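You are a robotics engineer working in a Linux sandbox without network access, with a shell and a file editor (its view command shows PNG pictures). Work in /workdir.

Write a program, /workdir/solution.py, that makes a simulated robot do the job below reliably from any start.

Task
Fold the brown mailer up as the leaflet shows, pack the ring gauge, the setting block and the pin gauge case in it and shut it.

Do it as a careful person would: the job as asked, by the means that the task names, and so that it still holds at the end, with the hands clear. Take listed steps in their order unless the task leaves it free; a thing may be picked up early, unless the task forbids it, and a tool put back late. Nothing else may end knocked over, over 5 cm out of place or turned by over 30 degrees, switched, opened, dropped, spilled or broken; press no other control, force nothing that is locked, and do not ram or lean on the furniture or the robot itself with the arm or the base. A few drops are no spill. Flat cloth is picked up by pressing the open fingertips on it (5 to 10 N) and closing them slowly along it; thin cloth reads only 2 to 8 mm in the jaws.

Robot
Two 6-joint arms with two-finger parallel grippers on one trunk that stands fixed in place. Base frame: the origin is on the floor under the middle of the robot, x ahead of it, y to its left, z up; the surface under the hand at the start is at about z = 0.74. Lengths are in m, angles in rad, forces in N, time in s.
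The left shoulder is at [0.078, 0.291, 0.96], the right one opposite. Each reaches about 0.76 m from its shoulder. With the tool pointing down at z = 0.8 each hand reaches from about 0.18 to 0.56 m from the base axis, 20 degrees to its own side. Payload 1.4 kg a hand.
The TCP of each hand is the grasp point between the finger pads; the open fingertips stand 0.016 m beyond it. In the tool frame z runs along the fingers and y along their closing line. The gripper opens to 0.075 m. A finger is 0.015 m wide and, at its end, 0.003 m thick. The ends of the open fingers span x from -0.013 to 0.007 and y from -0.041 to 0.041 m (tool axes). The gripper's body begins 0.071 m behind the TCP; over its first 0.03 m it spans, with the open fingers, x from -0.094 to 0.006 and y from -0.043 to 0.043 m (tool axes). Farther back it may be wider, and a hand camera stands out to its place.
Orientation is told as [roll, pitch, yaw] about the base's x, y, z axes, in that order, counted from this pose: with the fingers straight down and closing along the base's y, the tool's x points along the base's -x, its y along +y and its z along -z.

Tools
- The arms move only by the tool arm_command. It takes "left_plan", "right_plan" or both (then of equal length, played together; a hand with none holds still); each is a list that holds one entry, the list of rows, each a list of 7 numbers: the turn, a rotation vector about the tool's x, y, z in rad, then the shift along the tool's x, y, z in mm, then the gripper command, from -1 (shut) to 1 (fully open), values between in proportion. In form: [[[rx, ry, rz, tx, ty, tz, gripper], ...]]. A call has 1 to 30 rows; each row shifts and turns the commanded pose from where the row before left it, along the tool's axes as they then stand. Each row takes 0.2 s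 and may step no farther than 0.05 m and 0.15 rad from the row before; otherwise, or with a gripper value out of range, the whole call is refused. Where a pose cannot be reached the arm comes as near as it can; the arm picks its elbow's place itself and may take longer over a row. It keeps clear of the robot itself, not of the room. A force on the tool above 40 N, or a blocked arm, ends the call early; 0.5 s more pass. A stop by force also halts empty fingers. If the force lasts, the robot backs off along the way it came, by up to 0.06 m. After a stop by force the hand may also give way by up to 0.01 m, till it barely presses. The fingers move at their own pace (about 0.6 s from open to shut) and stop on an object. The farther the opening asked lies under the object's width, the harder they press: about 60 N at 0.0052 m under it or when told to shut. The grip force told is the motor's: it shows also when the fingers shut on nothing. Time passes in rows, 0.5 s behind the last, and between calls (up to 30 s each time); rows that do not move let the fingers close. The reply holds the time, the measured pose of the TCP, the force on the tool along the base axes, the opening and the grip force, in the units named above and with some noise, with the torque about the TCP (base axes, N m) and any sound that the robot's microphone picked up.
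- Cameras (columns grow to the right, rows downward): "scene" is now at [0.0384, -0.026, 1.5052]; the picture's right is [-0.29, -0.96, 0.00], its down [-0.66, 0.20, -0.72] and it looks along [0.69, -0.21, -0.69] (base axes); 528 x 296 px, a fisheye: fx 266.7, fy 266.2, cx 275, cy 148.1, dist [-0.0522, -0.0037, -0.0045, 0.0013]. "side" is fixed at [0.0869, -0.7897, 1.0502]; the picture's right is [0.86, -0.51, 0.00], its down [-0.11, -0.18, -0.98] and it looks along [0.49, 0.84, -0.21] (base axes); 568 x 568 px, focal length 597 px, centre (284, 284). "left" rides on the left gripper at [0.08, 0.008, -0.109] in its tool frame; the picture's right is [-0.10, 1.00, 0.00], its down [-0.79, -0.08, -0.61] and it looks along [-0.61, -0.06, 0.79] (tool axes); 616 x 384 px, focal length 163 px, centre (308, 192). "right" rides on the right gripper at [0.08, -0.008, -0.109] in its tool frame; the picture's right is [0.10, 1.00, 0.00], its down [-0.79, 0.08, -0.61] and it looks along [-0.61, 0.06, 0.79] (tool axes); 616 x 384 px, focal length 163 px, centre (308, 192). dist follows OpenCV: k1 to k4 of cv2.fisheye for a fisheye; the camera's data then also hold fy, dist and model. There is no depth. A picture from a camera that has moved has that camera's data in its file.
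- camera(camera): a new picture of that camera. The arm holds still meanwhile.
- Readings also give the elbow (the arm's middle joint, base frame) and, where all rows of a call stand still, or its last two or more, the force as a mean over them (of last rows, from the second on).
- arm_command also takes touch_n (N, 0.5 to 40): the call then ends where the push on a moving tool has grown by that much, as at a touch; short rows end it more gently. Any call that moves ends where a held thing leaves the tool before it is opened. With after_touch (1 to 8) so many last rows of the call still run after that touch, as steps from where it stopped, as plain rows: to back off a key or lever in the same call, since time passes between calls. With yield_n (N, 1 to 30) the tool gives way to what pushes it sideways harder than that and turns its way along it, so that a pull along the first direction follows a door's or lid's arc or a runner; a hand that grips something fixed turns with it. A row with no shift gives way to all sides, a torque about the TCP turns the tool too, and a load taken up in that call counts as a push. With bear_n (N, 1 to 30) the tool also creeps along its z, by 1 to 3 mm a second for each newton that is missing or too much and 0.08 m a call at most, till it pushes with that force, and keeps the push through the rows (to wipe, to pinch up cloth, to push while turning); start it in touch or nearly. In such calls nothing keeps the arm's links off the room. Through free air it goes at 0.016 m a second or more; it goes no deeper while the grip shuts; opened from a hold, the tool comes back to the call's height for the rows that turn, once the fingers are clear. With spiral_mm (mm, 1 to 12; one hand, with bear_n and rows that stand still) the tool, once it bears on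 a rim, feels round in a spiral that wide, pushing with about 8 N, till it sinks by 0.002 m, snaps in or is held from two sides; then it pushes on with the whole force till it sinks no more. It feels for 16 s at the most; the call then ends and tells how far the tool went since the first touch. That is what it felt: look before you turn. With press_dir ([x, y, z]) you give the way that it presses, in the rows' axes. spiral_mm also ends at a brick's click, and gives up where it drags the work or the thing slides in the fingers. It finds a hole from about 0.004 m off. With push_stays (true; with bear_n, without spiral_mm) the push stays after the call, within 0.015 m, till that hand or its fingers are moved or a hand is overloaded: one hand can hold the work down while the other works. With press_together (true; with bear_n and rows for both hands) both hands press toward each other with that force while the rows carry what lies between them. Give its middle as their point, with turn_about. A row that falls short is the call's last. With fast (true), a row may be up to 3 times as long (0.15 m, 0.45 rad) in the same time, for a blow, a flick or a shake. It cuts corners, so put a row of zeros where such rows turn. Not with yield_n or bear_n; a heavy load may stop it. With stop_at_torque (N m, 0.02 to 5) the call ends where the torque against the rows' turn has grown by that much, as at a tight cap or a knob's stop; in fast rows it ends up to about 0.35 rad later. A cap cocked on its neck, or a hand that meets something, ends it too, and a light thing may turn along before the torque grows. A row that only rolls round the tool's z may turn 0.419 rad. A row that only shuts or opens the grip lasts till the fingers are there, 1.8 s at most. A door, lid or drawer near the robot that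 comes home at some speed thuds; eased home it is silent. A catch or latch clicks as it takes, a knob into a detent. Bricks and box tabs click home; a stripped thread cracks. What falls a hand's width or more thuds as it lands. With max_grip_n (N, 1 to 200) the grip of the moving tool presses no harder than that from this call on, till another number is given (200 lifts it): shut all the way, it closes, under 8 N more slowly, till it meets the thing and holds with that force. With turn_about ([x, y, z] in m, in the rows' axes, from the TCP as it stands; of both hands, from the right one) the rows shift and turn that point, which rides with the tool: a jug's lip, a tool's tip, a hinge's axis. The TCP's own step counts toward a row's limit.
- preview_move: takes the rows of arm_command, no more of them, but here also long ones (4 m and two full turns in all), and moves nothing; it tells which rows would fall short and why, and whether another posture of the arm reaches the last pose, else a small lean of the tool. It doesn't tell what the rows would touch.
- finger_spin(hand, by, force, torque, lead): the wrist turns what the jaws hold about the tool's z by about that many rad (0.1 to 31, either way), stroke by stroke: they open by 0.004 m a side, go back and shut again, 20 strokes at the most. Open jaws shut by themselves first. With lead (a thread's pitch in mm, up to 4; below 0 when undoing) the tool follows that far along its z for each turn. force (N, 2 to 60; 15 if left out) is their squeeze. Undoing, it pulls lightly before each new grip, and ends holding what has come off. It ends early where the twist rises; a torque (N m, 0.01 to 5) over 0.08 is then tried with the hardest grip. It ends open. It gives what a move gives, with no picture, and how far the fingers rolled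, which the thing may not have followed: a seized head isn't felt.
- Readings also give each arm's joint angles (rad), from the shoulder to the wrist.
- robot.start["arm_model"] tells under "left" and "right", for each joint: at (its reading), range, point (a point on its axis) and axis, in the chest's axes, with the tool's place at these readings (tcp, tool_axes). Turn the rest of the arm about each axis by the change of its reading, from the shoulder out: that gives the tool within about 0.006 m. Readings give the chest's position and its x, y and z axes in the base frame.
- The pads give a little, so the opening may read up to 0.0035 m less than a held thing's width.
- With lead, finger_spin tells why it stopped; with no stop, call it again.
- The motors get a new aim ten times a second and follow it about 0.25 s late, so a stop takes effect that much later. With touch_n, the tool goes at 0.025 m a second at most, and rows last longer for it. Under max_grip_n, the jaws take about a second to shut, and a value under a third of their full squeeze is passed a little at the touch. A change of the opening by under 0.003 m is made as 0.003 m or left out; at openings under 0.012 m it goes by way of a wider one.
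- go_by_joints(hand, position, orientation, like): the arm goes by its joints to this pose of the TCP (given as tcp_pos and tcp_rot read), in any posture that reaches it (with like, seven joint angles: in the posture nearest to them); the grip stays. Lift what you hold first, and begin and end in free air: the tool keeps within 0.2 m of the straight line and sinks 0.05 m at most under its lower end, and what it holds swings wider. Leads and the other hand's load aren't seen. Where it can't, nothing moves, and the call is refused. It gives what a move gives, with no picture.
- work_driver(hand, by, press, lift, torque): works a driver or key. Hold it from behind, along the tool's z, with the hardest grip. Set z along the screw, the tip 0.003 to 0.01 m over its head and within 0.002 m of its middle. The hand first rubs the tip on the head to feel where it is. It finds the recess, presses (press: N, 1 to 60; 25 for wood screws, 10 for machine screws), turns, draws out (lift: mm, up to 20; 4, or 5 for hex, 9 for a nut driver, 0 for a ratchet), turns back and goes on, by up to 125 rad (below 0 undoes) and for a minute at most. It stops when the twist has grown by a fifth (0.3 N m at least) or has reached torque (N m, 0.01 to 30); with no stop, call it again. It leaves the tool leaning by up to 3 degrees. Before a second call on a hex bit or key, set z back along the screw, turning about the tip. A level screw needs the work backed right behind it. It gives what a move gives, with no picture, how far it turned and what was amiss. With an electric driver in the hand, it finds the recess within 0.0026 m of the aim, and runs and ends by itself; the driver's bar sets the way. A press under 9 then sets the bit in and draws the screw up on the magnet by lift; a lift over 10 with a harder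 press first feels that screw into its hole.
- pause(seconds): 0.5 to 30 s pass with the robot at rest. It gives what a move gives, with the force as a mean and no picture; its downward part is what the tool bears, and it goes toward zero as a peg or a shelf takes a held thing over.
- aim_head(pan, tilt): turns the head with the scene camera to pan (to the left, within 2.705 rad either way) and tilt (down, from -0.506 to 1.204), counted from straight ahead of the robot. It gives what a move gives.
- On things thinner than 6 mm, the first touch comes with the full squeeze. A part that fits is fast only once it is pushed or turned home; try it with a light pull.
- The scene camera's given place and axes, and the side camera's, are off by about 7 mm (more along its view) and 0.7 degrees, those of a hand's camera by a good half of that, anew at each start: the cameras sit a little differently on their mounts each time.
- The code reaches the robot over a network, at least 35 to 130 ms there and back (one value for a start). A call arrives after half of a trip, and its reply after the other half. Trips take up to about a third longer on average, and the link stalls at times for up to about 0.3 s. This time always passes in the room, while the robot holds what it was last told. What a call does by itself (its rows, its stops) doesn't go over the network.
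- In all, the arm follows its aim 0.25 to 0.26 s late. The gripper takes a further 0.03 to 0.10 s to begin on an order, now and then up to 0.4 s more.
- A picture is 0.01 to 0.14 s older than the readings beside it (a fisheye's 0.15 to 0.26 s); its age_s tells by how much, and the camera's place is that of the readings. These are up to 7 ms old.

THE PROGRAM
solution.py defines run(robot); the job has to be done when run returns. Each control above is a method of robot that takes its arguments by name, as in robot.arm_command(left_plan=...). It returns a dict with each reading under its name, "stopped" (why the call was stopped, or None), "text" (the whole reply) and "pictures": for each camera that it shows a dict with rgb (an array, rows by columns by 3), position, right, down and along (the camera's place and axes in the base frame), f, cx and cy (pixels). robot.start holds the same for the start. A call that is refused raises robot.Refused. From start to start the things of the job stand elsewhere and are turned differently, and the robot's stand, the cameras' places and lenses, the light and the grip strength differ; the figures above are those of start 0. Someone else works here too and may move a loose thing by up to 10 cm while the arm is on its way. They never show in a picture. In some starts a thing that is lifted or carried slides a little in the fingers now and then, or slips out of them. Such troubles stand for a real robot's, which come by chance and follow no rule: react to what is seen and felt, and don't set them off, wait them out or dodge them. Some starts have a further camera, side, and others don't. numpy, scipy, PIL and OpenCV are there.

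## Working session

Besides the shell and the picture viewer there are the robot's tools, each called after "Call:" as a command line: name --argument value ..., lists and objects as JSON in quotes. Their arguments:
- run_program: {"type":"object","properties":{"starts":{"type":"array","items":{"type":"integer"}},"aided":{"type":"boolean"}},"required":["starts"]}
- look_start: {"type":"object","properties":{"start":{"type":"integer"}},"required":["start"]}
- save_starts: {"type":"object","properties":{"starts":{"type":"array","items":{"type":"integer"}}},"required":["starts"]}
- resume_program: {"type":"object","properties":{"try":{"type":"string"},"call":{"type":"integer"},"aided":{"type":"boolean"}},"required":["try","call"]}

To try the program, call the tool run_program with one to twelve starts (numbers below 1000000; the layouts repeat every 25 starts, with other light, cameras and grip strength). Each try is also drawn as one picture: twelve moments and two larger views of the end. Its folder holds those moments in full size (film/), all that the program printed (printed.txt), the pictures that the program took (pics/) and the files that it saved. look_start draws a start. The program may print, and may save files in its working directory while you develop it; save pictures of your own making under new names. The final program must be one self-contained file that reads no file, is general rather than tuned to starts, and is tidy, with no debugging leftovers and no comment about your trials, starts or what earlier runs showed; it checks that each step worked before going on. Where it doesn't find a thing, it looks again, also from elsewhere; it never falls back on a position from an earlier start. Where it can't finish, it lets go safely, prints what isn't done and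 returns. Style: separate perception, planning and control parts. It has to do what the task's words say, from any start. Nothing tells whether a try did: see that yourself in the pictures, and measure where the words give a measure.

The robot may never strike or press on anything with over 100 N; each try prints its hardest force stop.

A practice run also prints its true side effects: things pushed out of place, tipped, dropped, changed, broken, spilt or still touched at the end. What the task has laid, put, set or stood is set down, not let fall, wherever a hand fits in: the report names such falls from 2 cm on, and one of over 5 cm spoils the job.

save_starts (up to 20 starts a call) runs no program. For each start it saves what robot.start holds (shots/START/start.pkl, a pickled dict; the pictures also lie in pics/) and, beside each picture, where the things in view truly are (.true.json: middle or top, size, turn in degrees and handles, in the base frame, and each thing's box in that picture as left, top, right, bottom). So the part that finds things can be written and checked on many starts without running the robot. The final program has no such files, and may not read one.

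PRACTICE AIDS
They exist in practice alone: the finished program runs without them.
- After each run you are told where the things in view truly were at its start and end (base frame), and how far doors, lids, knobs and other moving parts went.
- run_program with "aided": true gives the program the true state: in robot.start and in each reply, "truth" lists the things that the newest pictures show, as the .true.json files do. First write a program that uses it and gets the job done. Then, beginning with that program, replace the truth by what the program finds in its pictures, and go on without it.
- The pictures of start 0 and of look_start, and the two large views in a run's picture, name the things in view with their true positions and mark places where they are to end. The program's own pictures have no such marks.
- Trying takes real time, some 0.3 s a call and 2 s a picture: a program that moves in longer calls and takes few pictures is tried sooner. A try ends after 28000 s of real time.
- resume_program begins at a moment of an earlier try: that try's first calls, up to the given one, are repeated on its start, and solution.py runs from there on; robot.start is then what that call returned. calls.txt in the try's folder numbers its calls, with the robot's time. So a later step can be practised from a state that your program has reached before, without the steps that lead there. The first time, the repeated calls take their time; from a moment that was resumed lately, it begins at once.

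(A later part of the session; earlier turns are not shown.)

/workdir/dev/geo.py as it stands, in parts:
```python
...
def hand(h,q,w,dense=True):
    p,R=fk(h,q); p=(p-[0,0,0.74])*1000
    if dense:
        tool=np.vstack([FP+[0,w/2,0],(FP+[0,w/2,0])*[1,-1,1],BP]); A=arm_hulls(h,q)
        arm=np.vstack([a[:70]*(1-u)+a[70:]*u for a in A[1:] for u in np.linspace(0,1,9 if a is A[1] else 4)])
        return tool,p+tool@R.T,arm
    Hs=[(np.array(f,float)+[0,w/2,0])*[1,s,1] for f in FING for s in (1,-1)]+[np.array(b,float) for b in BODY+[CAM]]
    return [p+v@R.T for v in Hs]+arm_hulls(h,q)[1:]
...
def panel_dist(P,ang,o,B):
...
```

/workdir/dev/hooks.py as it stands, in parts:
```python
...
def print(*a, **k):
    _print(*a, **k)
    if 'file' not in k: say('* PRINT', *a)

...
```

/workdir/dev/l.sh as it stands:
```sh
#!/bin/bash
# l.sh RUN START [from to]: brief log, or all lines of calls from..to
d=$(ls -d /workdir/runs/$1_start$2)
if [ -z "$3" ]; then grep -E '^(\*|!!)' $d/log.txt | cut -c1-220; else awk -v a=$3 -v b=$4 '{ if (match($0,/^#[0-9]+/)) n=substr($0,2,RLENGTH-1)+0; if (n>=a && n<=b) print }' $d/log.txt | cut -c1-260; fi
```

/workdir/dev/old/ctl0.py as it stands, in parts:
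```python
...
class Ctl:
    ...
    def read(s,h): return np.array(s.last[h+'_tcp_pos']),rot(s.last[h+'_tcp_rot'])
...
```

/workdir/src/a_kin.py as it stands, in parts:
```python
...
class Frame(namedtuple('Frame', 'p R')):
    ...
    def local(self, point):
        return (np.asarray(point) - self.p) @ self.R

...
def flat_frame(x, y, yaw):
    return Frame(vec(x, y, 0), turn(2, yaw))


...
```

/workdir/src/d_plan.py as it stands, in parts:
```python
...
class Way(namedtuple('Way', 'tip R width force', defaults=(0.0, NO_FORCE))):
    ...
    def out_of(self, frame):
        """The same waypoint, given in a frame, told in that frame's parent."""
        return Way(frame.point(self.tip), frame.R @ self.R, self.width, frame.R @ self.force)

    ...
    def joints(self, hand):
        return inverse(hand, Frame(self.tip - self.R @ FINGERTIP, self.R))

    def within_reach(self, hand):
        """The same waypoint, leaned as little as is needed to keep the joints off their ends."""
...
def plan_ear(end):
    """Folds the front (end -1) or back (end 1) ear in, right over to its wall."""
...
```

View /tmp/a.png

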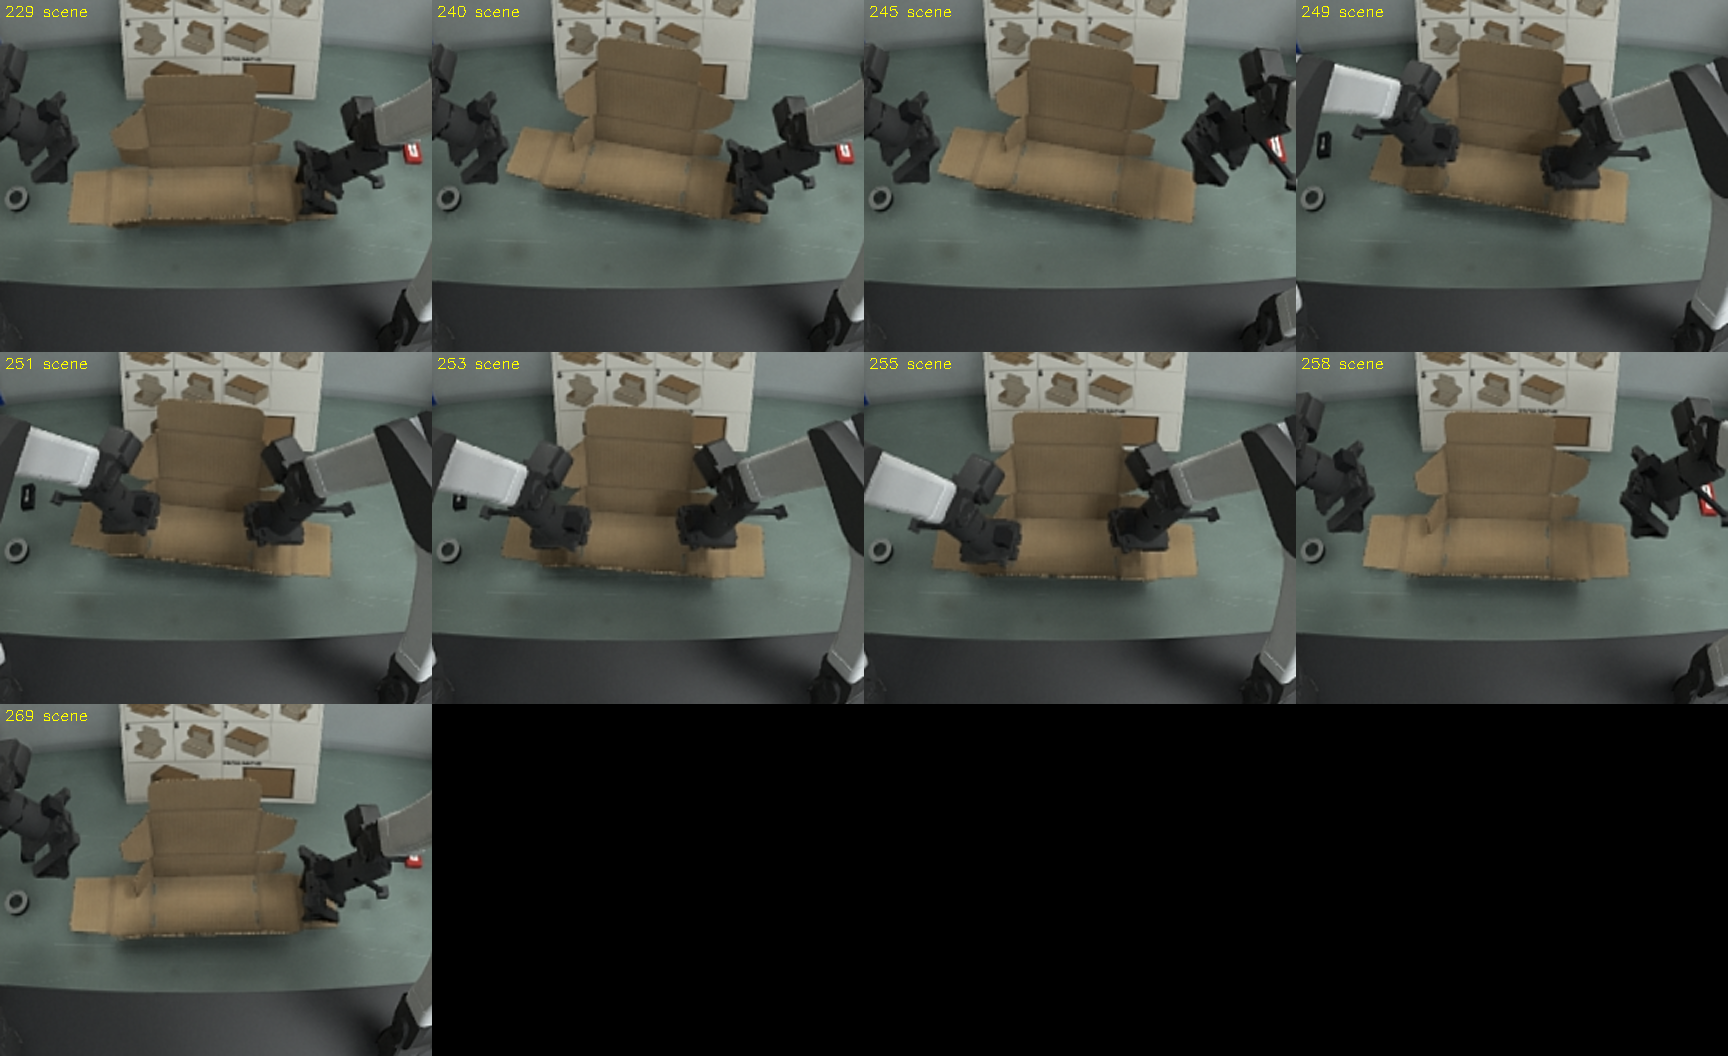

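```bash
cd /workdir && cat dev/py.sh; ls dev; sed -n 1,60p dev/dry.py
```

```text
#!/bin/bash
cd /workdir/dev; PYTHONPATH=/workdir/dev:$PYTHONPATH python3 "$@"
b.sh
benches.pkl
benches.py
cal075.pkl
calfit.py
cam.py
clr.py
dry.py
dry2.py
ed.py
final_113.py
flatfit.py
geo.py
handview.py
hooks.py
kin.py
l.sh
last.sh
layouts.py
load.py
old
opt.py
probe.py
probe_an.py
py.sh
reach.py
rep.py
s.sh
sheet.py
side.py
srch.py
stiff.py
stiff2.py
t_cal.py
t_cal2.py
t_gauge.py
t_inbox.py
t_items.py
t_ov.py
t_refind.py
tabmap.py
x1.py
x_back.py
x_raw.py
"""Dry check of reach and clearances of all strokes. usage: dry.py far near left [steps...]"""
import sys,glob,pickle,geo
from scipy.spatial import cKDTree
for _f in sorted(glob.glob('/workdir/src/*.py')): exec(compile(open(_f).read(),_f,'exec'))
def ints(v): return '('+' '.join('%.0f'%(x+0.0) for x in np.round(v)+0.0)+')'
SHORT={'front':'F','back':'B','lid':'Lid','tuck':'T'}
for s in SIDE:
    for n,k in [('front ear','fe'),('back ear','be'),('outer','o'),('ridge','t'),('inner','i'),('wing','w')]: SHORT[f'{s} {n}']=s[0].upper()+k
class DryHands(Hands):
    def tip(s,h): return s.aim(h).tip
    def width(s,h): return max(s.aim(h).width,6)
    def play(s,path,options):
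        worst={}; job=s.job; s.clicks+=1
        def note(k,v,i,info=''):
            if k not in worst or v<worst[k][0]: worst[k]=(v,i,info)
        for i,pt in enumerate(path):
            for h,w in pt.items():
                row=s.arms[h].row(w); q,m=w.joints(h); note("ik "+h[0],m-3.9,i,ints(q)); note('ik-cmd '+h[0],inverse(h,s.arms[h].command)[1]-1,i)
                if np.linalg.norm(row[:3])>0.1465 or np.linalg.norm(row[3:6])>48.9: note('ROW',-1,i)
            if i%2 and i<len(path)-1: continue
            for h,A in s.arms.items():
                if h in pt or h not in s.pts: s.pts[h]=geo.hand(h,np.radians(A.aim.joints(h)[0]),A.aim.width)
            P={h:np.vstack(v[1:]) for h,v in s.pts.items()}; name=lambda h,j:ints(s.pts[h][0][j]) if j<len(s.pts[h][0]) else 'arm'
            d,k=cKDTree(P['left']).query(P['right'],distance_upper_bound=40); j=d.argmin()
            if np.isfinite(d[j]): note('hands',d[j]-13,i,name('left',k[j])+name('right',j))
            for h in pt:
                t=s.pts[h][0]; far=np.r_[t[:,2]<-12,np.ones(len(s.pts[h][2]),bool)]; idx=np.where(far)[0]; Q=P[h][far]; b=job.bench
                note('table '+h[0],Q[:,2].min()-5,i,name(h,idx[Q[:,2].argmin()]))
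                d=np.hypot(np.maximum(Q[:,0]-160,0),np.maximum(np.abs(Q[:,2]-130)-25,0))+1e3*(Q[:,2]>200); note('beam '+h[0],d.min()-15,i,name(h,idx[d.argmin()]))
                Q2=P[h]; note('wall '+h[0],b.left-Q2[:,1].max()-10,i,name(h,Q2[:,1].argmax()))
                d=np.maximum((b.far-Q2[:,0])*cos(30)+Q2[:,2]*sin(30),np.abs(Q2[:,1]-b.left+600)-215); note('leaflet '+h[0],d.min()-10,i,name(h,d.argmin()))
                if PANELS_TOO and (np.linalg.norm(pt[h].force)==0):
                    for n,(d,j) in geo.panel_dist(Q,{SHORT[k]:v for k,v in job.angles.items()},job.box.p,job.box.R).items(): note(n+' '+h[0],d-5,i,name(h,idx[j]))
        s.n+=1
        bad=['%s %.0f@%d%s'%(k,v,i,info) for k,(v,i,info) in worst.items() if v<0]
        if bad: print(' ',s.n,job.tag,'[%d]'%len(path),*[h[0]+ints(job.box.local(s.aim(h).tip)) for h in path[0]],':','; '.join(bad))
        return len(path)
class Dry(Job):
    def look(s,expected=None,**k): s.angles.update({n:e[0] for n,e in (expected or {}).items()})
    def survey(s):
        s.both(TABLE,[PARK]); s.both(TABLE,[LOOK_OUT]); s.both(TABLE,[PARK])
        above=flat_frame(np.clip(s.box.p[0],345,390),s.places[0].p[1],0)
        for h in SIDE:
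            for v in CALIBRATION_WAYS: s.hands.perform(h,above,[Stroke(30,[v])])
            s.hands.perform(h,TABLE,[Stroke(30,[PARK])])
    def clear_table(s): s.both(s.box,[STANDBY])
    def pack(s,name): s.let_go(); s.both(TABLE,[PARK]); [s.do(h,[Stroke(30,OVER_TRAY+OVER_TRAY[:1])]) for h in SIDE]
class Fake:
    pause=staticmethod(lambda **k:None); start=pickle.load(open('/workdir/shots/2/start.pkl','rb'))
PANELS_TOO='P' in sys.argv
far,near,left=map(float,sys.argv[1:4]); job=Dry(Fake); job.hands=DryHands(Fake,job.calibration); job.hands.job=job; job.hands.pts={}; job.hands.n=0
job.bench=Bench(near,far,left-1200,left); job.places=work_places(job.bench); job.box=flat_frame((near+far)/2-80,job.places[0].p[1]-20,12)
print('places',*[ints(flat_pose(p)) for p in job.places])
for name,step in job.steps():
    job.tag=name[:22]; step()
print('calls',job.hands.n)
```

```bash
cd /workdir && dev/l.sh 117 48 140 160 | cut -c1-200; dev/l.sh 117 48 | sed -n '1,3p'; echo; dev/l.sh 117 49 | sed -n '2p'; dev/l.sh 117 49 425 480 | cut -c1-220
```

```text
#140 | r6 (0 -240 120) e(1 -2 2) F(0 0 -1) w70
* look #141 1s box (325 7 2) err(2 -2 1)
#142 | l9 (16 135 10) e(-5 1 -1) F(-1 0 2) w0 | r9 (16 -135 10) e(-4 -2 -2) F(1 -1 2) w0
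#143 | l2 (16 135 5) e(-7 2 -1) F(1 0 9) w0 | r2 (16 -135 5) e(-4 -3 -1) F(0 0 8) w0   >> Rt=0
#144 | l6 (45 131 5) e(-7 4 0) F(-2 2 8) w0 | r6 (39 -139 5) e(-4 -4 0) F(-4 -1 5) w0   >> box=(346 4 2)
#145 pic scene   >> box=(347 4 2)
* look #145 2s box (347 4 2) err(2 0 0)
#146 | l6 (51 129 5) e(-1 0 0) F(-3 1 4) w0 | r6 (40 -141 5) e(0 -2 0) F(-3 -1 3) w0   >> box=(370 2 2)
* look #147 2s box (370 2 2) err(4 0 0)
#148 | l11 (27 131 95) e(0 0 2) F(0 0 -2) w0 | r11 (15 -140 95) e(-2 -1 2) F(0 0 -2) w0
#149 | l6 (10 238 120) e(-4 -1 0) F(1 0 0) w70 | r6 (-7 -242 120) e(-3 -2 1) F(1 1 0) w70
* look #150 2s box (370 2 2) err(4 1 0)
* look #153 3s box (370 2 2) err(3 0 0) B=47/56?
#154 | r11 (-110 -59 48) e(-2 -5 2) F(0 1 2) w75
!! #154 ["right hand out of reach, approached as far as the arm can: row 11 (row 11: the arm would meet the robot's body; short by 0.003 m and 0.0 rad"]
* PRINT Trying again: a move fell short: out of reach
#157 | l2 (6 238 120) e(0 0 0) F(-1 1 -1) w75
#158 | l5 (0 259 159) e(0 1 2) F(0 0 -1) w75   >> B=48
#159 | l2 (7 240 120) e(-1 0 -2) F(0 0 1) w70
#160 | r2 (-112 -65 49) e(1 -1 0) F(0 0 1) w75
* == find the mailer (resume at 0; 0 s real)
* blank (352 -94 25) bench (208 684 -686 514) places (335 0 0) (375 0 0) offsets (0 -1 2 -2 -5 -3) (-1 0 1 3 2 4)
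* == clear the gauges out of the way (resume at 43; 72 s real)

* blank (440 -39 -31) bench (254 744 -656 544) places (335 0 0) (375 0 0) offsets (-1 -1 1 0 0 2) (1 -2 3 -4 0 -1)
#427 | r10 (101 -130 244) e(-5 5 -1) F(-6 0 -2) w59
#428 | r7 (101 -58 222) e(5 0 4) F(2 -1 4) w59   >> Lid=-23 box=(375 15 7) setting=(375 13 3 -174 0) ring=(362 61 3 32 0) pin=(381 -34 3 -173 0)
#429 | r13 (89 -58 222) e(2 -3 -1) F(0 -2 10) w2   >> Lid=-13 Lt=85 T=14 box=(375 17 9) setting=(375 15 3 -173 0) ring=(361 63 3 33 0) pin=(382 -32 3 -171 0)
#430 | l11 (107 136 102) e(-1 1 -2) F(-2 -1 0) w24   >> B=90
#431 | l3 (87 136 107) e(-1 0 -3) F(6 2 -1) w24
#432 | l29 (69 60 112) e(2 -1 3) F(-3 0 0) w0 | r29 (89 -58 222) e(-2 1 -1) F(2 0 10) w2   >> B=91 Lid=-14 Rt=93 Lw=5 box=(364 8 16) setting=(363 6 3 -166 0) ring=(345 53 3 40 0) pin=(376 -38 3 -164 0)
#433 | l5 (69 60 112) e(-11 18 -60) F(0 0 1) w0 a(10 4 3)   >> F=90
#434 | r6 (89 -58 222) e(-2 2 2) F(-2 -1 -1) w30   >> Lid=-16 T=2
#435 | r11 (86 -190 224) e(-3 0 0) F(3 0 1) w60
* look #438 3s box (364 8 16) err(-2 3 0) Lid=-9/-16 Lw=172/5
#439 | l13 (69 60 112) e(4 2 -1) F(4 1 -2) w0   >> Lid=-9 Lw=12 box=(352 9 22) setting=(352 7 3 -160 0) ring=(329 51 3 46 0) pin=(370 -38 3 -158 0)
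#440 | l24 (23 159 123) e(2 1 0) F(3 -1 -1) w50   >> Lid=-12 Lw=11 box=(336 7 31) setting=(337 5 3 -150 0) ring=(306 44 3 56 0) pin=(360 -36 3 -149 0)
#441 | l7 (0 230 150) e(0 2 1) F(2 1 1) w0   >> Lid=-15 Lw=5
#442 | l13 (-17 45 151) e(0 2 0) F(-1 4 -1) w0
#443 | l5 (30 45 139) e(0 3 -4) F(-1 2 1) w0
#444 | l14 (28 100 140) e(2 21 -2) F(0 -2 0) w0 a(4 0 1)   >> B=90 Lid=-22 Lw=2
#445 | l8 (-17 72 151) e(1 0 1) F(0 0 -1) w0
#446 | l14 (0 240 120) e(-2 0 -1) F(-1 -2 -1) w70
* look #449 3s box (336 7 31) err(0 4 -1) Lid=-9/-22 Lw=-3/2
#450 | l5 (0 240 120) e(14 -3 -1) F(2 0 1) w70 | r5 (0 -240 120) e(-2 3 -2) F(0 0 3) w68
!! #450 ["left hand out of reach, approached as far as the arm can: row 5 (row 5: the arm would meet the robot's body; short by 0.014 m and 0.035 rad)"]
* PRINT Trying again: a move fell short: out of reach
#453 | l2 (14 237 119) e(0 0 0) F(0 -1 0) w75
#454 | l5 (8 258 159) e(2 -8 -12) F(0 0 -2) w75
!! #454 ["left hand out of reach, approached as far as the arm can: row 3 (row 3: the arm would meet the robot's body; short by 0.005 m and 0.0 rad)"]
#457 | l5 (122 207 120) e(-2 4 -2) F(-2 -1 -2) w69
#458 | r2 (-2 -238 118) e(0 0 0) F(-1 1 0) w75
#459 | r5 (-8 -259 158) e(-1 -1 3) F(-2 0 -2) w75
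#460 | r6 (-122 -207 120) e(-1 -1 -2) F(4 -1 1) w69
* look #463 4s box (336 7 31) err(-1 1 0) Lid=-15/-22?
#464 | l6 (0 240 120) e(18 -3 3) F(2 0 1) w69 a(0 0 -5) | r6 (0 -240 120) e(-2 3 -3) F(-6 0 -1) w69
!! #464 ["left hand out of reach, approached as far as the arm can: row 6 (row 6: the arm would meet the robot's body; short by 0.019 m and 0.087 rad)"]
* PRINT Trying again: a move fell short: out of reach
#467 | l2 (18 237 123) e(0 0 0) F(-1 0 0) w75
#468 | l5 (125 205 120) e(0 1 -1) F(-2 -2 0) w69
#469 | r2 (-1 -238 118) e(0 -1 0) F(1 0 0) w75
#470 | r5 (-7 -260 158) e(-1 1 -1) F(0 -1 -1) w75
#471 | r6 (-125 -205 120) e(0 -1 2) F(4 0 1) w71
* look #474 3s box (336 7 31) err(-1 1 0) Lid=-15/-22
* PRINT Could not fold the left wing in: 3 tries did not do it, lid at -15
#476 | l2 (126 205 119) e(0 1 -2) F(-2 -1 0) w75
#477 | l5 (132 226 158) e(-1 1 2) F(1 0 -2) w75
#478 | l2 (125 205 120) e(-4 1 -4) F(0 1 0) w70
#479 | r2 (-126 -206 122) e(-1 -1 1) F(-1 0 0) w75
#480 | r1 (-125 -205 120) e(0 -2 3) F(0 0 2) w70
* end 480 F=90 B=90 Lid=-22 Lfe=90 Lo=90 Rfe=90 Rbe=90 Ro=90 Rt=93 Ri=86 Rw=0 Lt=85 Li=94 Lbe=90 Lw=2 T=2
```

```bash
cd /workdir && dev/l.sh 117 49 | sed -n '/lock the left/,/fold the left wing/p' | cut -c1-150; dev/l.sh 117 49 423 428 | cut -c1-200;  for r in 117_start44 117_start45 117_start46 117_start47 117_start56 117_start58 117_start64 113_start35 113_start36 113_start37 113_start38 113_start40 113_start41; do echo $r; sed -n '/== fold the left wing/,/== fold the right wing/p' runs/$r/log.txt | grep -v -e pic -e '^\* ==' | sed -E 's/ (setting|ring|pin)=\([^)]*\)//g' | awk 'NR==2||NR==4||NR==5||NR==8' | cut -c1-170; done
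```

```text
* == lock the left side wall (resume at 265; 984 s real)
* look #271 4s box (381 0 -1) err(0 1 0) F=85/86? B=79/82? Lid=-22/-21? Lfe=100/92 Rfe=99/89 Rbe=98/90
* look #281 4s box (381 0 -1) err(0 2 0) Lfe=100/92? Lt=10/5 Li=21/27 Rfe=99/89 Rbe=98/90
!! #294 ['heard: click, click']
* look #300 4s box (384 3 -1) err(-3 -1 0) B=79/87? Lfe=100/90 Lbe=100/90 Lo=88/90 Lt=97/87 Li=102/92 Rfe=99/89 Rbe=98/90
* == lock the right side wall (resume at 300; 1158 s real)
* look #306 2s box (384 3 -1) err(0 0 1) Rfe=99/89 Rbe=98/90
* look #314 4s box (384 3 -1) err(-1 0 1) Rfe=99/89? Rbe=98/90? Rt=10/1 Ri=-8/1
* look #322 4s box (384 4 -1) err(-1 -1 1) Rfe=99/89? Rbe=98/90? Rt=10/27 Ri=21/3
!! #330 ['heard: click, click']
* look #339 4s box (385 4 -1) err(-2 -1 1) Rfe=99/90? Rbe=98/90? Ro=91/90? Rt=96/94 Ri=90/86?
* == pack the setting block (resume at 339; 1365 s real)
* look #343 1s box (385 4 -1) err(0 2 0)
* locate setting block (503 372 58) err (0 0 2)
* tray scene setting block (3 -5 2) true (-1 0 -179)
* locate setting block (388 1 1) err (4 -3 1)
* == pack the ring gauge (resume at 366; 1433 s real)
* locate ring gauge (616 320 0) err (-5 -2 -26)
* tray scene ring gauge (-1 47 1) true (-7 48 26)
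* locate ring gauge (384 53 0) err (5 1 -25)
* == pack the pin gauge case (resume at 389; 1485 s real)
* locate pin gauge case (520 -500 160) err (-2 0 0)
* locate pin gauge case (545 -439 158) err (1 0 1)
* tray scene pin gauge case (14 -53 1) true (1 -49 -178)
* locate pin gauge case (399 -48 0) err (14 -2 -1)
* == fold the left wing in (resume at 422; 1547 s real)
#423 | l13 (0 240 120) e(-3 0 -4) F(1 0 2) w70 | r13 (0 -240 120) e(-6 2 -2) F(-1 -1 -1) w70
* look #426 3s box (385 4 -1) err(1 2 0) Lid=-16/-20? T=-3/0?
#427 | r10 (101 -130 244) e(-5 5 -1) F(-6 0 -2) w59
#428 | r7 (101 -58 222) e(5 0 4) F(2 -1 4) w59   >> Lid=-23 box=(375 15 7) setting=(375 13 3 -174 0) ring=(362 61 3 32 0) pin=(381 -34 3 -173 0)
117_start44
* look #422 3s box (383 -71 -1) err(1 -1 0) Lid=-14/-18? T=-2/-0?
#424 | r7 (101 -58 222) e(0 1 -1) F(5 -1 1) w59
#425 | r13 (89 -58 222) e(-3 -2 -3) F(2 0 10) w2   >> Lt=88 Lid=-10 T=11 box=(385 -72 -1)
#428 | l29 (69 60 112) e(-2 7 1) F(-3 6 1) w5 | r29 (89 -58 222) e(0 -2 -4) F(2 -1 8) w2   >> B=91 Lid=-14 T=15 Lw=172 box=(384 -73 0)
117_start45
* look #409 3s box (379 4 2) err(1 2 1) Lid=-17/-20? T=-7/-0? Lt=90/80 Li=90/100
#411 | r7 (101 -58 222) e(0 -2 -6) F(-1 -1 0) w59
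#412 | r13 (89 -58 222) e(-3 -4 -3) F(3 0 10) w2   >> Lt=79 Rt=92 Lid=-11 T=11 box=(381 4 3)
#415 | l29 (69 60 112) e(-2 6 0) F(-6 4 2) w5 | r29 (89 -58 222) e(0 -5 -4) F(2 0 10) w2   >> F=90 B=91 Li=101 Lw=172 Lid=-15 T=15 box=(380 3 3)
117_start46
* look #401 2s box (379 1 1) err(-1 1 1) Lid=-17/-20? T=-1/-0?
#403 | r7 (101 -58 222) e(-2 0 -4) F(-4 -2 -2) w59   >> Lid=-19
#404 | r13 (89 -58 222) e(-3 -2 -5) F(2 0 10) w2   >> Li=97 Lid=-10 T=11 box=(381 1 1)
#407 | l29 (69 60 112) e(-1 5 0) F(-5 4 1) w6 | r29 (89 -58 222) e(-1 -4 -6) F(0 -2 7) w2   >> F=90 B=91 Lt=82 Lw=172 Lid=-14 T=15 box=(379 -1 1)
117_start47
* look #422 3s box (386 9 -2) err(0 -2 1) Lid=-16/-19? T=-11/0?
#424 | r7 (101 -58 222) e(1 1 -4) F(0 -1 1) w59
#425 | r13 (89 -58 222) e(-3 0 -6) F(-1 0 8) w2   >> Rt=93 Lid=-11 T=12 box=(387 9 -1)
#428 | l29 (69 60 112) e(-2 3 1) F(-5 4 0) w6 | r29 (89 -58 222) e(-2 -1 -6) F(2 -1 8) w2   >> F=90 B=91 Lt=91 Lw=172 Lid=-14 T=14 box=(386 8 -1)
117_start56
* look #399 3s box (384 9 0) err(0 0 0) Lid=-14/-20? T=-4/-0? Lt=90/80 Li=90/99
#401 | r7 (101 -58 222) e(0 -1 -2) F(-1 -1 1) w59   >> Lid=-19 box=(385 11 1)
#402 | r13 (89 -58 222) e(-5 -4 -5) F(-2 0 9) w2   >> Lid=-9 T=10 box=(387 11 0)
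#405 | l29 (69 60 112) e(0 8 1) F(-5 4 1) w6 | r29 (89 -58 222) e(-3 -4 -6) F(2 -2 8) w2   >> F=90 B=91 Li=100 Lid=-12 Lw=172 T=13 box=(386 11 0)
117_start58
* look #419 3s box (384 6 -1) err(0 0 1) Lid=-16/-20? T=0/-0? Lt=90/79 Li=90/100
#421 | r7 (101 -58 222) e(-1 1 -4) F(0 0 1) w59
#422 | r13 (89 -58 222) e(-2 0 -3) F(5 -1 10) w2   >> Lt=78 Li=101 Lid=-12 T=13 box=(385 6 0)
#425 | l29 (69 60 112) e(-3 6 2) F(-4 5 0) w5 | r29 (89 -58 222) e(0 0 -5) F(3 0 8) w2   >> F=90 B=91 Lw=172 Lid=-15 T=16 box=(383 5 0)
117_start64
* look #437 2s box (386 5 -1) err(-2 2 1) Lid=-13/-16? T=-1/0?
#439 | r7 (99 -58 222) e(-1 0 -2) F(0 -1 0) w59
#440 | r13 (87 -58 222) e(1 -2 -5) F(1 0 10) w2   >> Rt=93 Lid=-11 T=14 box=(387 5 0)
#443 | l29 (68 60 112) e(0 6 2) F(-6 5 2) w5 | r29 (87 -58 222) e(-1 -2 -5) F(3 0 8) w2   >> F=90 B=91 Li=92 Lw=172 Lid=-13 box=(385 3 1)
113_start35
* look #474 2s box (382 9 -1) err(-1 0 -1) Lid=-14/-18? T=-4/0?
#476 | r7 (101 -58 222) e(-1 0 -3) F(-1 0 0) w60
#477 | r13 (89 -58 222) e(-1 -1 -3) F(0 0 10) w2   >> Lid=-11 T=12 box=(384 8 -1)
#480 | l29 (69 60 112) e(-3 4 0) F(-5 4 0) w6 | r29 (89 -58 222) e(1 -2 -4) F(3 -1 9) w2   >> B=91 Lid=-14 Li=89 Lw=172 T=15 box=(383 8 -1)
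113_start36
* look #416 2s box (382 -14 -2) err(-1 -1 1) Lid=-16/-19? T=-2/-0?
#418 | r7 (101 -58 222) e(-4 1 -6) F(-1 0 1) w59   >> Lid=-18
#419 | r13 (89 -58 222) e(-5 0 -6) F(3 0 10) w2   >> Lid=-10 T=11 box=(383 -14 -1)
#422 | l29 (69 60 112) e(0 5 1) F(-5 4 2) w5 | r29 (89 -58 222) e(-1 -3 -7) F(1 0 8) w2   >> B=91 Lw=172 Lid=-14 T=16 box=(382 -16 -1)
113_start37
* look #429 3s box (383 4 -1) err(1 0 0) Lid=-16/-21? T=-11/-0?
#431 | r7 (101 -58 222) e(-2 -1 -2) F(-2 -1 0) w59   >> Lid=-19 box=(383 5 -1)
#432 | r13 (89 -58 222) e(-5 -3 -4) F(0 -2 8) w2   >> Lid=-10 T=11 box=(385 5 -1)
#435 | l29 (69 60 112) e(-3 3 3) F(-6 4 1) w6 | r29 (89 -58 222) e(-2 -3 -5) F(3 -1 9) w2   >> F=90 B=91 Lid=-14 Lw=172 T=14 box=(384 4 -1)
113_start38
* look #437 2s box (381 -13 0) err(-2 0 0) Lid=-18/-20 T=1/0?
#439 | r7 (101 -58 222) e(5 -2 -1) F(3 -1 2) w59   >> Li=87 Lid=-21 box=(379 -8 4)
#440 | r13 (89 -58 222) e(7 -1 7) F(3 0 11) w2 a(0 -3 -1)   >> Lt=92 Rt=93 Lid=-16 T=20 box=(383 1 1)
#443 | l29 (69 60 112) e(-1 7 3) F(-5 4 3) w8 | r29 (89 -58 222) e(7 0 5) F(0 -2 10) w3 a(0 -3 0)   >> F=90 B=91 Lw=172 Lid=-18 T=23 box=(379 -1 2)
113_start40
* look #413 3s box (388 2 -4) err(0 1 0) Lid=-14/-18? T=-3/-0?
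#415 | r7 (101 -58 222) e(0 -1 0) F(1 0 1) w59
#416 | r13 (89 -58 222) e(0 -3 -1) F(1 0 10) w2   >> Lid=-11 T=12 box=(389 1 -4)
#419 | l29 (69 60 112) e(-4 5 -3) F(-5 4 1) w6 | r29 (89 -58 222) e(-1 -3 -1) F(2 0 10) w2   >> F=90 Li=92 B=91 Lw=172 Lid=-14 T=14
113_start41
* look #441 3s box (383 -2 0) err(-1 -1 0) Lid=-17/-21? T=0/0?
#443 | r7 (101 -58 222) e(1 -1 -3) F(-2 -1 0) w59   >> Lid=-20 box=(383 -2 1)
#444 | r13 (89 -58 222) e(0 -3 -4) F(5 0 12) w2   >> Lt=89 Rt=92 Lid=-11 T=12 box=(385 -2 1)
#447 | l29 (69 60 112) e(0 5 0) F(-5 6 2) w6 | r29 (89 -58 222) e(1 -5 -5) F(2 -1 8) w2   >> F=90 B=91 Lid=-14 Lw=172 T=15 box=(385 -2 0)
```

```bash
cd /workdir && cat dev/geo.py | head -60; dev/py.sh dry.py 570 200 600
```

```text
"""Development-only geometry: clearances and drawings (mm, base frame, z=0 table)."""
import numpy as np, cv2
from scipy.spatial import cKDTree, ConvexHull
from kin import *
def hullpts(V,ds=6):
    V=np.array(V,float); H=ConvexHull(V); out=[V]
    for t in H.simplices:
        a,b,c=V[t]; n=int(max(np.linalg.norm(b-a),np.linalg.norm(c-a),np.linalg.norm(c-b))/ds)+1
        u,v=np.meshgrid(np.arange(n+1),np.arange(n+1)); m=u+v<=n
        out.append(a+np.outer(u[m]/n,b-a)+np.outer(v[m]/n,c-a))
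    P=np.vstack(out); _,i=np.unique((P/(ds*0.7)).round(),axis=0,return_index=True)
    return np.vstack([V,P[i]])
def boxv(x,y,z): return [(a,b,c) for a in x for b in y for c in z]
def cyl(cx,r,z): return [(cx+r*np.cos(a),r*np.sin(a),c) for a in np.arange(10)*0.628 for c in z]
FING=[[(7,0,16),(7,3,16),(-7,0,16),(-7,3,16),(7,0,-18),(7,9,-18),(-35,0,-18),(-35,7,-18)],
      [(7,0,-18),(7,9,-18),(-35,0,-18),(-35,7,-18),(7,0,-55),(7,23,-55),(-45,0,-29),(-45,8,-29),(-60,0,-55),(-60,23,-55)],
      [(-45,0,-29),(-45,8,-29),(-70,0,-46),(-70,18,-46),(-92,0,-55),(-92,23,-55),(-92,0,-64),(-92,23,-64),(7,0,-64),(7,23,-64),(7,23,-55),(7,0,-55)]]
BODY=[boxv((6,-94),(-43,43),(-71,-88)),cyl(-44,29,(-88,-190)),boxv((-72,-94),(-15,15),(-88,-110)),boxv((-15,80),(-5,5),(-116,-126))]
CAM=[(80+a,b,-118+c) for a,c in [(17,3),(-3,17),(-17,-3),(3,-17)] for b in (-20,20)]
FP=np.vstack([hullpts(f,4) for f in FING]); BP=np.vstack([hullpts(b) for b in BODY+[CAM]])
SPH=np.array([(np.cos(a)*np.sin(b),np.sin(a)*np.sin(b),np.cos(b)) for b in np.linspace(0.2,2.94,7) for a in np.arange(10)*0.628])
def arm_hulls(h,q):
    s=SIDE[h]; Z=Rz(-s*q[0]); o=np.array([60,300*s,220.]); P=lambda r,z:o+Z@[r*1000,0,z*1000]
    r,z=L0+L1*np.sin(q[1]),L1*np.cos(q[1]); E=P(r,z); r+=L2*np.sin(q[1]+q[2]-A2); z+=L2*np.cos(q[1]+q[2]-A2); J4=P(r,z)
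    th=q[1]+q[2]+q[3]; W=P(r+L3*np.sin(th),z+L3*np.cos(th)); ax=Z@[np.cos(th),0,-np.sin(th)]
    return [np.vstack([a+ra*SPH,b+rb*SPH]) for a,b,ra,rb in [(o,E,40,40),(E+[0,0,40],J4,35,36),(J4,W-ax*45,36,32),(W,W-ax*45,30,32)]]
def hand(h,q,w,dense=True):
    p,R=fk(h,q); p=(p-[0,0,0.74])*1000
    if dense:
        tool=np.vstack([FP+[0,w/2,0],(FP+[0,w/2,0])*[1,-1,1],BP]); A=arm_hulls(h,q)
        arm=np.vstack([a[:70]*(1-u)+a[70:]*u for a in A[1:] for u in np.linspace(0,1,9 if a is A[1] else 4)])
        return tool,p+tool@R.T,arm
    Hs=[(np.array(f,float)+[0,w/2,0])*[1,s,1] for f in FING for s in (1,-1)]+[np.array(b,float) for b in BODY+[CAM]]
    return [p+v@R.T for v in Hs]+arm_hulls(h,q)[1:]
# panels: name: parent, hinge point, hinge axis, outline (flat)
def panels():
    T={'base':(None,None,None,[(-61.5,-103.3),(61.5,-103.3),(61.5,103.3),(-61.5,103.3)]),
       'F':('base',(-61.5,0),(0,1),[(-61.5,-100),(-61.5,100),(-134.5,100),(-134.5,-100)]),
       'B':('base',(61.5,0),(0,-1),[(61.5,-100),(134.6,-100),(134.6,100),(61.5,100)]),
       'Lid':('B',(134.6,0),(0,-1),[(134.6,-92),(253.5,-92),(253.5,92),(134.6,92)]),
       'T':('Lid',(253.5,0),(0,-1),[(253.5,-88),(303,-88),(316,-83),(321,-70),(321,70),(316,83),(303,88),(253.5,88)])}
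    for k,s in (('L',1),('R',-1)):
        m=lambda P,sx=1:[(x*sx,y*s) for x,y in P]; ear=[(63.5,100),(132,100),(131.5,136),(117,159.5),(67,159.5),(63.5,156)]
        T[k+'fe']=('F',(0,100*s),(s,0),m(ear,-1)); T[k+'be']=('B',(0,100*s),(s,0),m(ear))
        T[k+'o']=('base',(0,103.3*s),(s,0),m([(-63,103.3),(63,103.3),(63,176.3),(-63,176.3)]))
        T[k+'t']=(k+'o',(0,176.3*s),(s,0),m([(-60,176.3),(60,176.3),(60,183.1),(-60,183.1)]))
        T[k+'i']=(k+'t',(0,183.1*s),(s,0),m([(-59.5,183.1),(59.5,183.1),(55.5,254),(-55.5,254)]))
        T[k+'w']=('Lid',(0,92*s),(s,0),m([(136.5,92),(246,92),(223,157.5),(189,157.5),(165,142),(148,124),(140,111),(136.5,100)]))
    return T
PAN=panels()
def frames(ang):
    Fr={'base':(np.eye(3),np.zeros(3))}
    for n,(par,pt,ax,_) in PAN.items():
        if par is None: continue
        R0,t0=Fr[par]; R=Rot.from_rotvec(np.radians(ang.get(n,0))*np.array([*ax,0.])).as_matrix(); c=np.array([*pt,1.4])
        Fr[n]=(R0@R,t0+R0@(c-R@c))
    return Fr
def panel_dist(P,ang,o,B):
    P=(P-o)@B; out={}
    for n,(R,t) in frames(ang).items():
places (235 0 0) (375 0 0)
  101 crease the back wall [9] l(171 70 89) : leaflet l -14@8(-94 43 -71)
  102 crease the back wall [30] l(1 30 155) : leaflet l -14@0(-94 43 -71)
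calls 263
```

```bash
cd /workdir && sed -n '60,80p' dev/geo.py; sed -e "s/d.min()-15,i,name(h,idx\[d.argmin()\]))/d.min()-45,i,name(h,idx[d.argmin()]))/" dev/dry.py > dev/dry_b.py; dev/py.sh dry_b.py 700 200 600 | grep beam | cut -c1-170; cat > dev/t_ear.py <<'EOF'
import sys,glob,pickle,geo
for _f in sorted(glob.glob('/workdir/src/*.py')): exec(compile(open(_f).read(),_f,'exec'))
def ints(v): return '('+' '.join('%.0f'%(x+0.0) for x in np.round(v)+0.0)+')'
box=flat_frame(375,0,0)
st=plan_ear(1); ways=st[0].ways+st[1].ways+st[2].ways
for k,w in enumerate(ways):
    w=w.out_of(box).within_reach('left'); tool,P,arm=geo.hand('left',np.radians(w.joints('left')[0]),0)
    a=max(k-4,0)*178/24; line='%3.0f %s'%(a,ints(box.local(w.tip)))
    for B,W in ((84,0),(84,25),(88,25),(88,40),(88,60),(70,25)):
        d=geo.panel_dist(P,{'B':B,'Lid':1,'Lw':W,'F':80},box.p,box.R); line+=' | %3.0f %s'%(d['Lw'][0],ints(tool[d['Lw'][1]]) if (B,W)==(88,25) else '')
    print(line,' lid %.0f'%d['Lid'][0], 'F %.0f Lfe %.0f Lo %.0f'%(d['F'][0],d['Lfe'][0],d['Lo'][0]))
EOF
dev/py.sh t_ear.py
```

```text
    for n,(R,t) in frames(ang).items():
        Q=(P-t)@R; poly=np.array(PAN[n][3],float); a=poly; e=np.roll(poly,-1,0)-a
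        near=np.where((np.abs(Q[:,2])<45)&(Q[:,:2]>poly.min(0)-45).all(1)&(Q[:,:2]<poly.max(0)+45).all(1))[0]
        if not len(near): continue
        Q=Q[near]; d=Q[:,None,:2]-a; u=np.clip((d*e).sum(2)/(e*e).sum(1),0,1); D=np.linalg.norm(d-u[...,None]*e,axis=2).min(1)
        cr=e[:,0]*d[...,1]-e[:,1]*d[...,0]; D[(cr>0).all(1)|(cr<0).all(1)]=0
        D=np.hypot(D,Q[:,2]-1.4)-1.4; k=D.argmin(); out[n]=(D[k],near[k])
    return out
def beam_dist(P):
    return np.hypot(np.maximum(P[:,0]-130,0),np.maximum(np.abs(P[:,2]-130)-25,0)).min()
def draw(hulls,az,el,ctr,scale=0.9,size=(520,440)):
    a,e=np.radians([az,el]); v=np.array([np.cos(a)*np.cos(e),np.sin(a)*np.cos(e),np.sin(e)]); r=np.cross([0,0,1],v); r/=np.linalg.norm(r); u=np.cross(v,r)
    im=np.full((size[1],size[0],3),235,np.uint8); zb=np.full(size[::-1],-1e9); Y,X=np.mgrid[:size[1],:size[0]]
    for V,col in hulls:
        V=np.array(V,float)-ctr; S=np.c_[size[0]/2+scale*V@r,size[1]/2-scale*V@u,V@v]; H=ConvexHull(V)
        for t,eq in zip(H.simplices,H.equations):
            n=eq[:3]
            if n@v<1e-3: continue
            m=np.zeros(size[::-1],np.uint8); cv2.fillConvexPoly(m,(S[t,:2]*16).astype(np.int32),1,shift=4); m=m>0
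            z=(-eq[3]-(X[m]-size[0]/2)/scale*(n@r)+(Y[m]-size[1]/2)/scale*(n@u))/(n@v); z=np.clip(z,S[t,2].min(),S[t,2].max()); k=z>zb[m]
            zb[Y[m][k],X[m][k]]=z[k]; im[Y[m][k],X[m][k]]=np.array(col)*(0.6+0.4*(n@(v*0.5+u*0.7+r*0.5)))
  69 raise the front wall [11] r(-110 -59 48) : beam r -27@8(7 60 -64)
  70 raise the front wall [2] r(-110 -59 28) : beam r -27@0(-92 60 -64)
  73 raise the front wall [5] r(-86 -59 28) : beam r -19@0(-92 60 -64)
  76 raise the front wall [6] l(5 0 7) r(-86 -59 28) : beam r -1@0(-92 60 -64)
  77 raise the front wall [14] r(-44 -58 65) : beam r -1@0(-92 60 -64)
  78 raise the front wall [11] r(-108 -59 76) : beam r -18@10(6 43 -88)
  79 raise the front wall [9] r(0 -240 120) : beam r -8@0(6 43 -86)
  84 raise the front wall [12] l(-106 -47 91) : beam l -16@11(6 -43 -88)
  85 raise the front wall [5] l(-106 -47 41) : beam l -16@0(6 -43 -88)
  86 raise the front wall [19] l(4 -43 48) : beam l -9@0(-35 -28 -133)
  152 bend the lid out of th [15] l(20 142 125) : beam l -2@12(83 -20 -135)
  155 bend the lid out of th [15] l(0 240 120) : beam l -3@2(83 -20 -135)
  156 bend the lid out of th [20] l(20 10 140) : beam l -2@12(83 -20 -135)
  159 bend the lid out of th [20] l(0 240 120) : beam l -2@6(83 -20 -135)Traceback (most recent call last):
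  File "/workdir/dev/t_ear.py", line 10, in <module>
    d=geo.panel_dist(P,{'B':B,'Lid':1,'Lw':W,'F':80},box.p,box.R); line+=' | %3.0f %s'%(d['Lw'][0],ints(tool[d['Lw'][1]]) if (B,W)==(88,25) else '')
                                                                                        ~^^^^^^
KeyError: 'Lw'
```

```bash
cd /workdir && sed -i "s/d=geo.panel_dist(P,\(.*\),box.p,box.R); line/d=__import__('collections').defaultdict(lambda:(45,0),geo.panel_dist(P,\1,box.p,box.R)); line/" dev/t_ear.py && dev/py.sh t_ear.py
```

```text
  0 (70 265 100) |  45  |  45  |  45 (7 0 16) |  45  |  45  |  45   lid 45 F 45 Lfe 45 Lo 45
  0 (107 210 41) |  45  |  45  |  45 (7 0 16) |  45  |  45  |  45   lid 45 F 45 Lfe 45 Lo 59
  0 (107 195 16) |  45  |  45  |  45 (7 0 16) |  45  |  45  |  45   lid 45 F 45 Lfe 45 Lo 41
  0 (107 144 16) |  43  |  52  |  55 (6 -43 -71) |  45  |  71  |  49   lid 45 F 45 Lfe 42 Lo 25
  0 (71 144 22) |  54  |  48  |  45 (6 -43 -71) |  53  |  45  |  61   lid 45 F 45 Lfe 33 Lo 16
  7 (66 144 23) |  57  |  50  |  46 (6 -43 -71) |  52  |  65  |  63   lid 45 F 45 Lfe 31 Lo 17
 15 (60 144 24) |  60  |  52  |  47 (6 -43 -71) |  51  |  63  |  64   lid 45 F 45 Lfe 28 Lo 18
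 22 (54 143 25) |  60  |  54  |  49 (1 -43 -71) |  50  |  62  |  64   lid 45 F 45 Lfe 25 Lo 19
 30 (49 141 26) |  61  |  57  |  50 (-3 -43 -71) |  50  |  61  |  65   lid 45 F 45 Lfe 23 Lo 20
 37 (44 139 27) |  60  |  59  |  50 (-8 -43 -71) |  50  |  59  |  65   lid 45 F 45 Lfe 24 Lo 21
 44 (39 136 28) |  60  |  57  |  49 (-17 -43 -71) |  48  |  57  |  65   lid 45 F 45 Lfe 25 Lo 22
 52 (35 132 28) |  59  |  51  |  46 (-21 -43 -71) |  45  |  52  |  64   lid 45 F 45 Lfe 27 Lo 22
 59 (31 128 29) |  56  |  47  |  42 (-30 -43 -71) |  42  |  48  |  63   lid 45 F 45 Lfe 29 Lo 23
 67 (28 123 30) |  53  |  44  |  39 (-35 -43 -71) |  39  |  45  |  62   lid 45 F 64 Lfe 30 Lo 24
 74 (26 118 31) |  50  |  40  |  35 (-39 -43 -71) |  35  |  41  |  60   lid 71 F 51 Lfe 31 Lo 25
 82 (24 112 32) |  46  |  36  |  31 (-44 -43 -71) |  31  |  37  |  57   lid 69 F 48 Lfe 31 Lo 26
 89 (23 107 32) |  41  |  31  |  26 (-49 -43 -71) |  26  |  32  |  50   lid 67 F 45 Lfe 31 Lo 26
 96 (23 101 33) |  21  |  14  |  10 (-76 -43 -71) |  11  |  21  |  29   lid 45 F 45 Lfe 28 Lo 25
104 (24 95 33) |  22  |  -1  |  -1 (-92 -13 -63) |  -1  |   3  |  28   lid 45 F 37 Lfe 22 Lo 25
111 (25 90 34) |  26  |   6  |  -1 (-92 23 -60) |  -1  |  -1  |  34   lid 45 F 22 Lfe 19 Lo 26
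119 (27 84 34) |  34  |  17  |   7 (-94 43 -71) |  -1  |  -1  |  48   lid 45 F 23 Lfe 12 Lo 28
126 (30 79 33) |  47  |  23  |  15 (-21 43 -71) |   2  |  -1  |  50   lid 60 F 26 Lfe 14 Lo 32
134 (33 74 33) |  36  |  15  |   8 (6 43 -71) |  -0  |  -1  |  41   lid 58 F 21 Lfe 21 Lo 33
141 (37 70 32) |  30  |  10  |   3 (6 43 -71) |  -1  |  -1  |  35   lid 54 F 23 Lfe 24 Lo 35
148 (41 66 31) |  24  |   6  |  -1 (6 43 -71) |  -1  |  -1  |  29   lid 49 F 27 Lfe 28 Lo 37
156 (46 62 30) |  21  |   4  |  -1 (6 43 -81) |  -1  |  -1  |  27   lid 45 F 28 Lfe 30 Lo 38
163 (51 60 28) |  19  |   3  |  -1 (6 43 -88) |  -1  |  -1  |  25   lid 41 F 29 Lfe 31 Lo 38
171 (56 58 26) |  16  |   2  |  -1 (1 43 -71) |  -1  |  -1  |  23   lid 38 F 30 Lfe 32 Lo 38
178 (61 56 25) |  13  |  -0  |  -1 (0 43 -77) |  -1  |  -1  |  21   lid 34 F 31 Lfe 35 Lo 37
```

```bash
cd /workdir && for s in 42 44 45 46 47 49 56 58 64; do grep -h -A2 -E '\((24 -?9[56] 33)\)' runs/117_start$s/log.txt | grep -E '\((24 -?9[56] 33|56 -?58 26)\)' | sed -E 's/F\([^)]*\) w0//' | cut -c1-110; echo; done
```

```text
#234 | l30 (24 95 33) e(-1 -2 0)    >> Ro=1 Lbe=97 Lw=43 box=(375 -2 1)t1
#235 | l30 (56 58 26) e(1 7 -7)    >> F=54 B=82 Lfe=-7 Lo=20 Lt=6 Ro=3 Rt=0 Ri=0 Lbe=60 Rfe=-2 box=(422 -9 -12
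#263 | l30 (24 95 33) e(-2 0 -3)    >> B=79 Lo=4 Lt=-2 Li=4 Lbe=99 box=(359 -9 3)
#264 | l30 (56 58 26) e(30 38 3)  a(3 -4 9)   >> B=70 Lbe=100 Lw=101 box=(373 -12 -1)
#301 | r30 (24 -95 33) e(-2 3 3)    >> B=83 Rbe=104
#302 | r30 (56 -58 26) e(5 0 3)    >> B=61 Lid=0 Rbe=172

#197 | l30 (24 95 33) e(1 -3 3)    >> B=82 Lbe=99
#198 | l30 (56 58 26) e(3 1 1)    >> B=67 Lbe=172 Lid=1
#224 | r30 (24 -95 33) e(-2 2 3)    >> B=83 Lt=-1 Rbe=103
#225 | r30 (56 -58 26) e(5 -1 3)    >> B=64 Rbe=172 Lid=0

#193 | l30 (24 95 33) e(-3 0 1)    >> Lbe=96
#194 | l30 (56 58 26) e(3 3 0)    >> B=67 Rt=0 Lbe=172 Lid=1
#220 | r30 (24 -95 33) e(1 2 5)    >> B=79 Lt=-1 Rbe=107 box=(372 -2 3)
#221 | r30 (56 -58 26) e(5 -1 3)    >> B=63 Rbe=172

#183 | l30 (24 95 33) e(-3 -1 -1)    >> B=84 Lbe=100 box=(374 -2 1)
#184 | l30 (56 58 26) e(3 1 0)    >> B=69 Lbe=172 Lid=1 box=(375 -2 1)
#210 | r30 (24 -95 33) e(-1 2 1)    >> B=82 Lt=-1 Rbe=104
#211 | r30 (56 -58 26) e(2 0 -1)    >> B=62 Rbe=172

#177 | l30 (24 95 33) e(-2 -3 4)    >> B=82 Lbe=101
#178 | l30 (56 58 26) e(6 -1 5)    >> B=61 Rbe=-10 Rt=0 Lbe=172
#204 | r30 (24 -95 33) e(1 3 4)    >> B=80 Li=1 Rbe=106
#205 | r30 (56 -58 26) e(5 1 1)    >> B=60 Lt=-1 Rbe=172

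#189 | l30 (24 95 33) e(0 -3 1)    >> B=82 Lbe=101
#190 | l30 (56 58 26) e(3 0 1)    >> B=65 Lid=1 Rt=0 Lbe=172
#216 | r30 (24 -95 33) e(-1 2 3)    >> B=82 Rbe=104 Lt=-1
#217 | r30 (56 -58 26) e(4 -1 1)    >> B=68 Rbe=172

#183 | l30 (24 95 33) e(0 -2 3)    >> B=81 Lbe=99
#184 | l30 (56 58 26) e(5 1 1)    >> B=67 Lbe=172
#210 | r30 (24 -95 33) e(0 3 5)    >> B=82 Li=1 Rbe=101 box=(380 2 0)
#211 | r30 (56 -58 26) e(4 -1 3)    >> B=68 Rbe=170

#197 | l30 (24 95 33) e(-4 -3 1)    >> B=83 Lbe=101
#198 | l30 (56 58 26) e(0 0 -1)    >> B=69 Rt=0 Lbe=172 Lid=1
#224 | r30 (24 -95 33) e(-4 1 0)    >> B=83 Lt=-1 Rbe=104 box=(378 2 0)
#225 | r30 (56 -58 26) e(5 0 2)    >> B=64 Rbe=172

#169 | l30 (24 95 33) e(-4 -1 2)    >> Lbe=98
#170 | l30 (56 58 26) e(3 1 2)    >> B=70 Lbe=168 Lid=1
#196 | r30 (24 -95 33) e(-3 3 2)    >> B=83 Lt=-1 Rbe=103
#197 | r30 (56 -58 26) e(3 0 4)    >> B=68 Rbe=171
```

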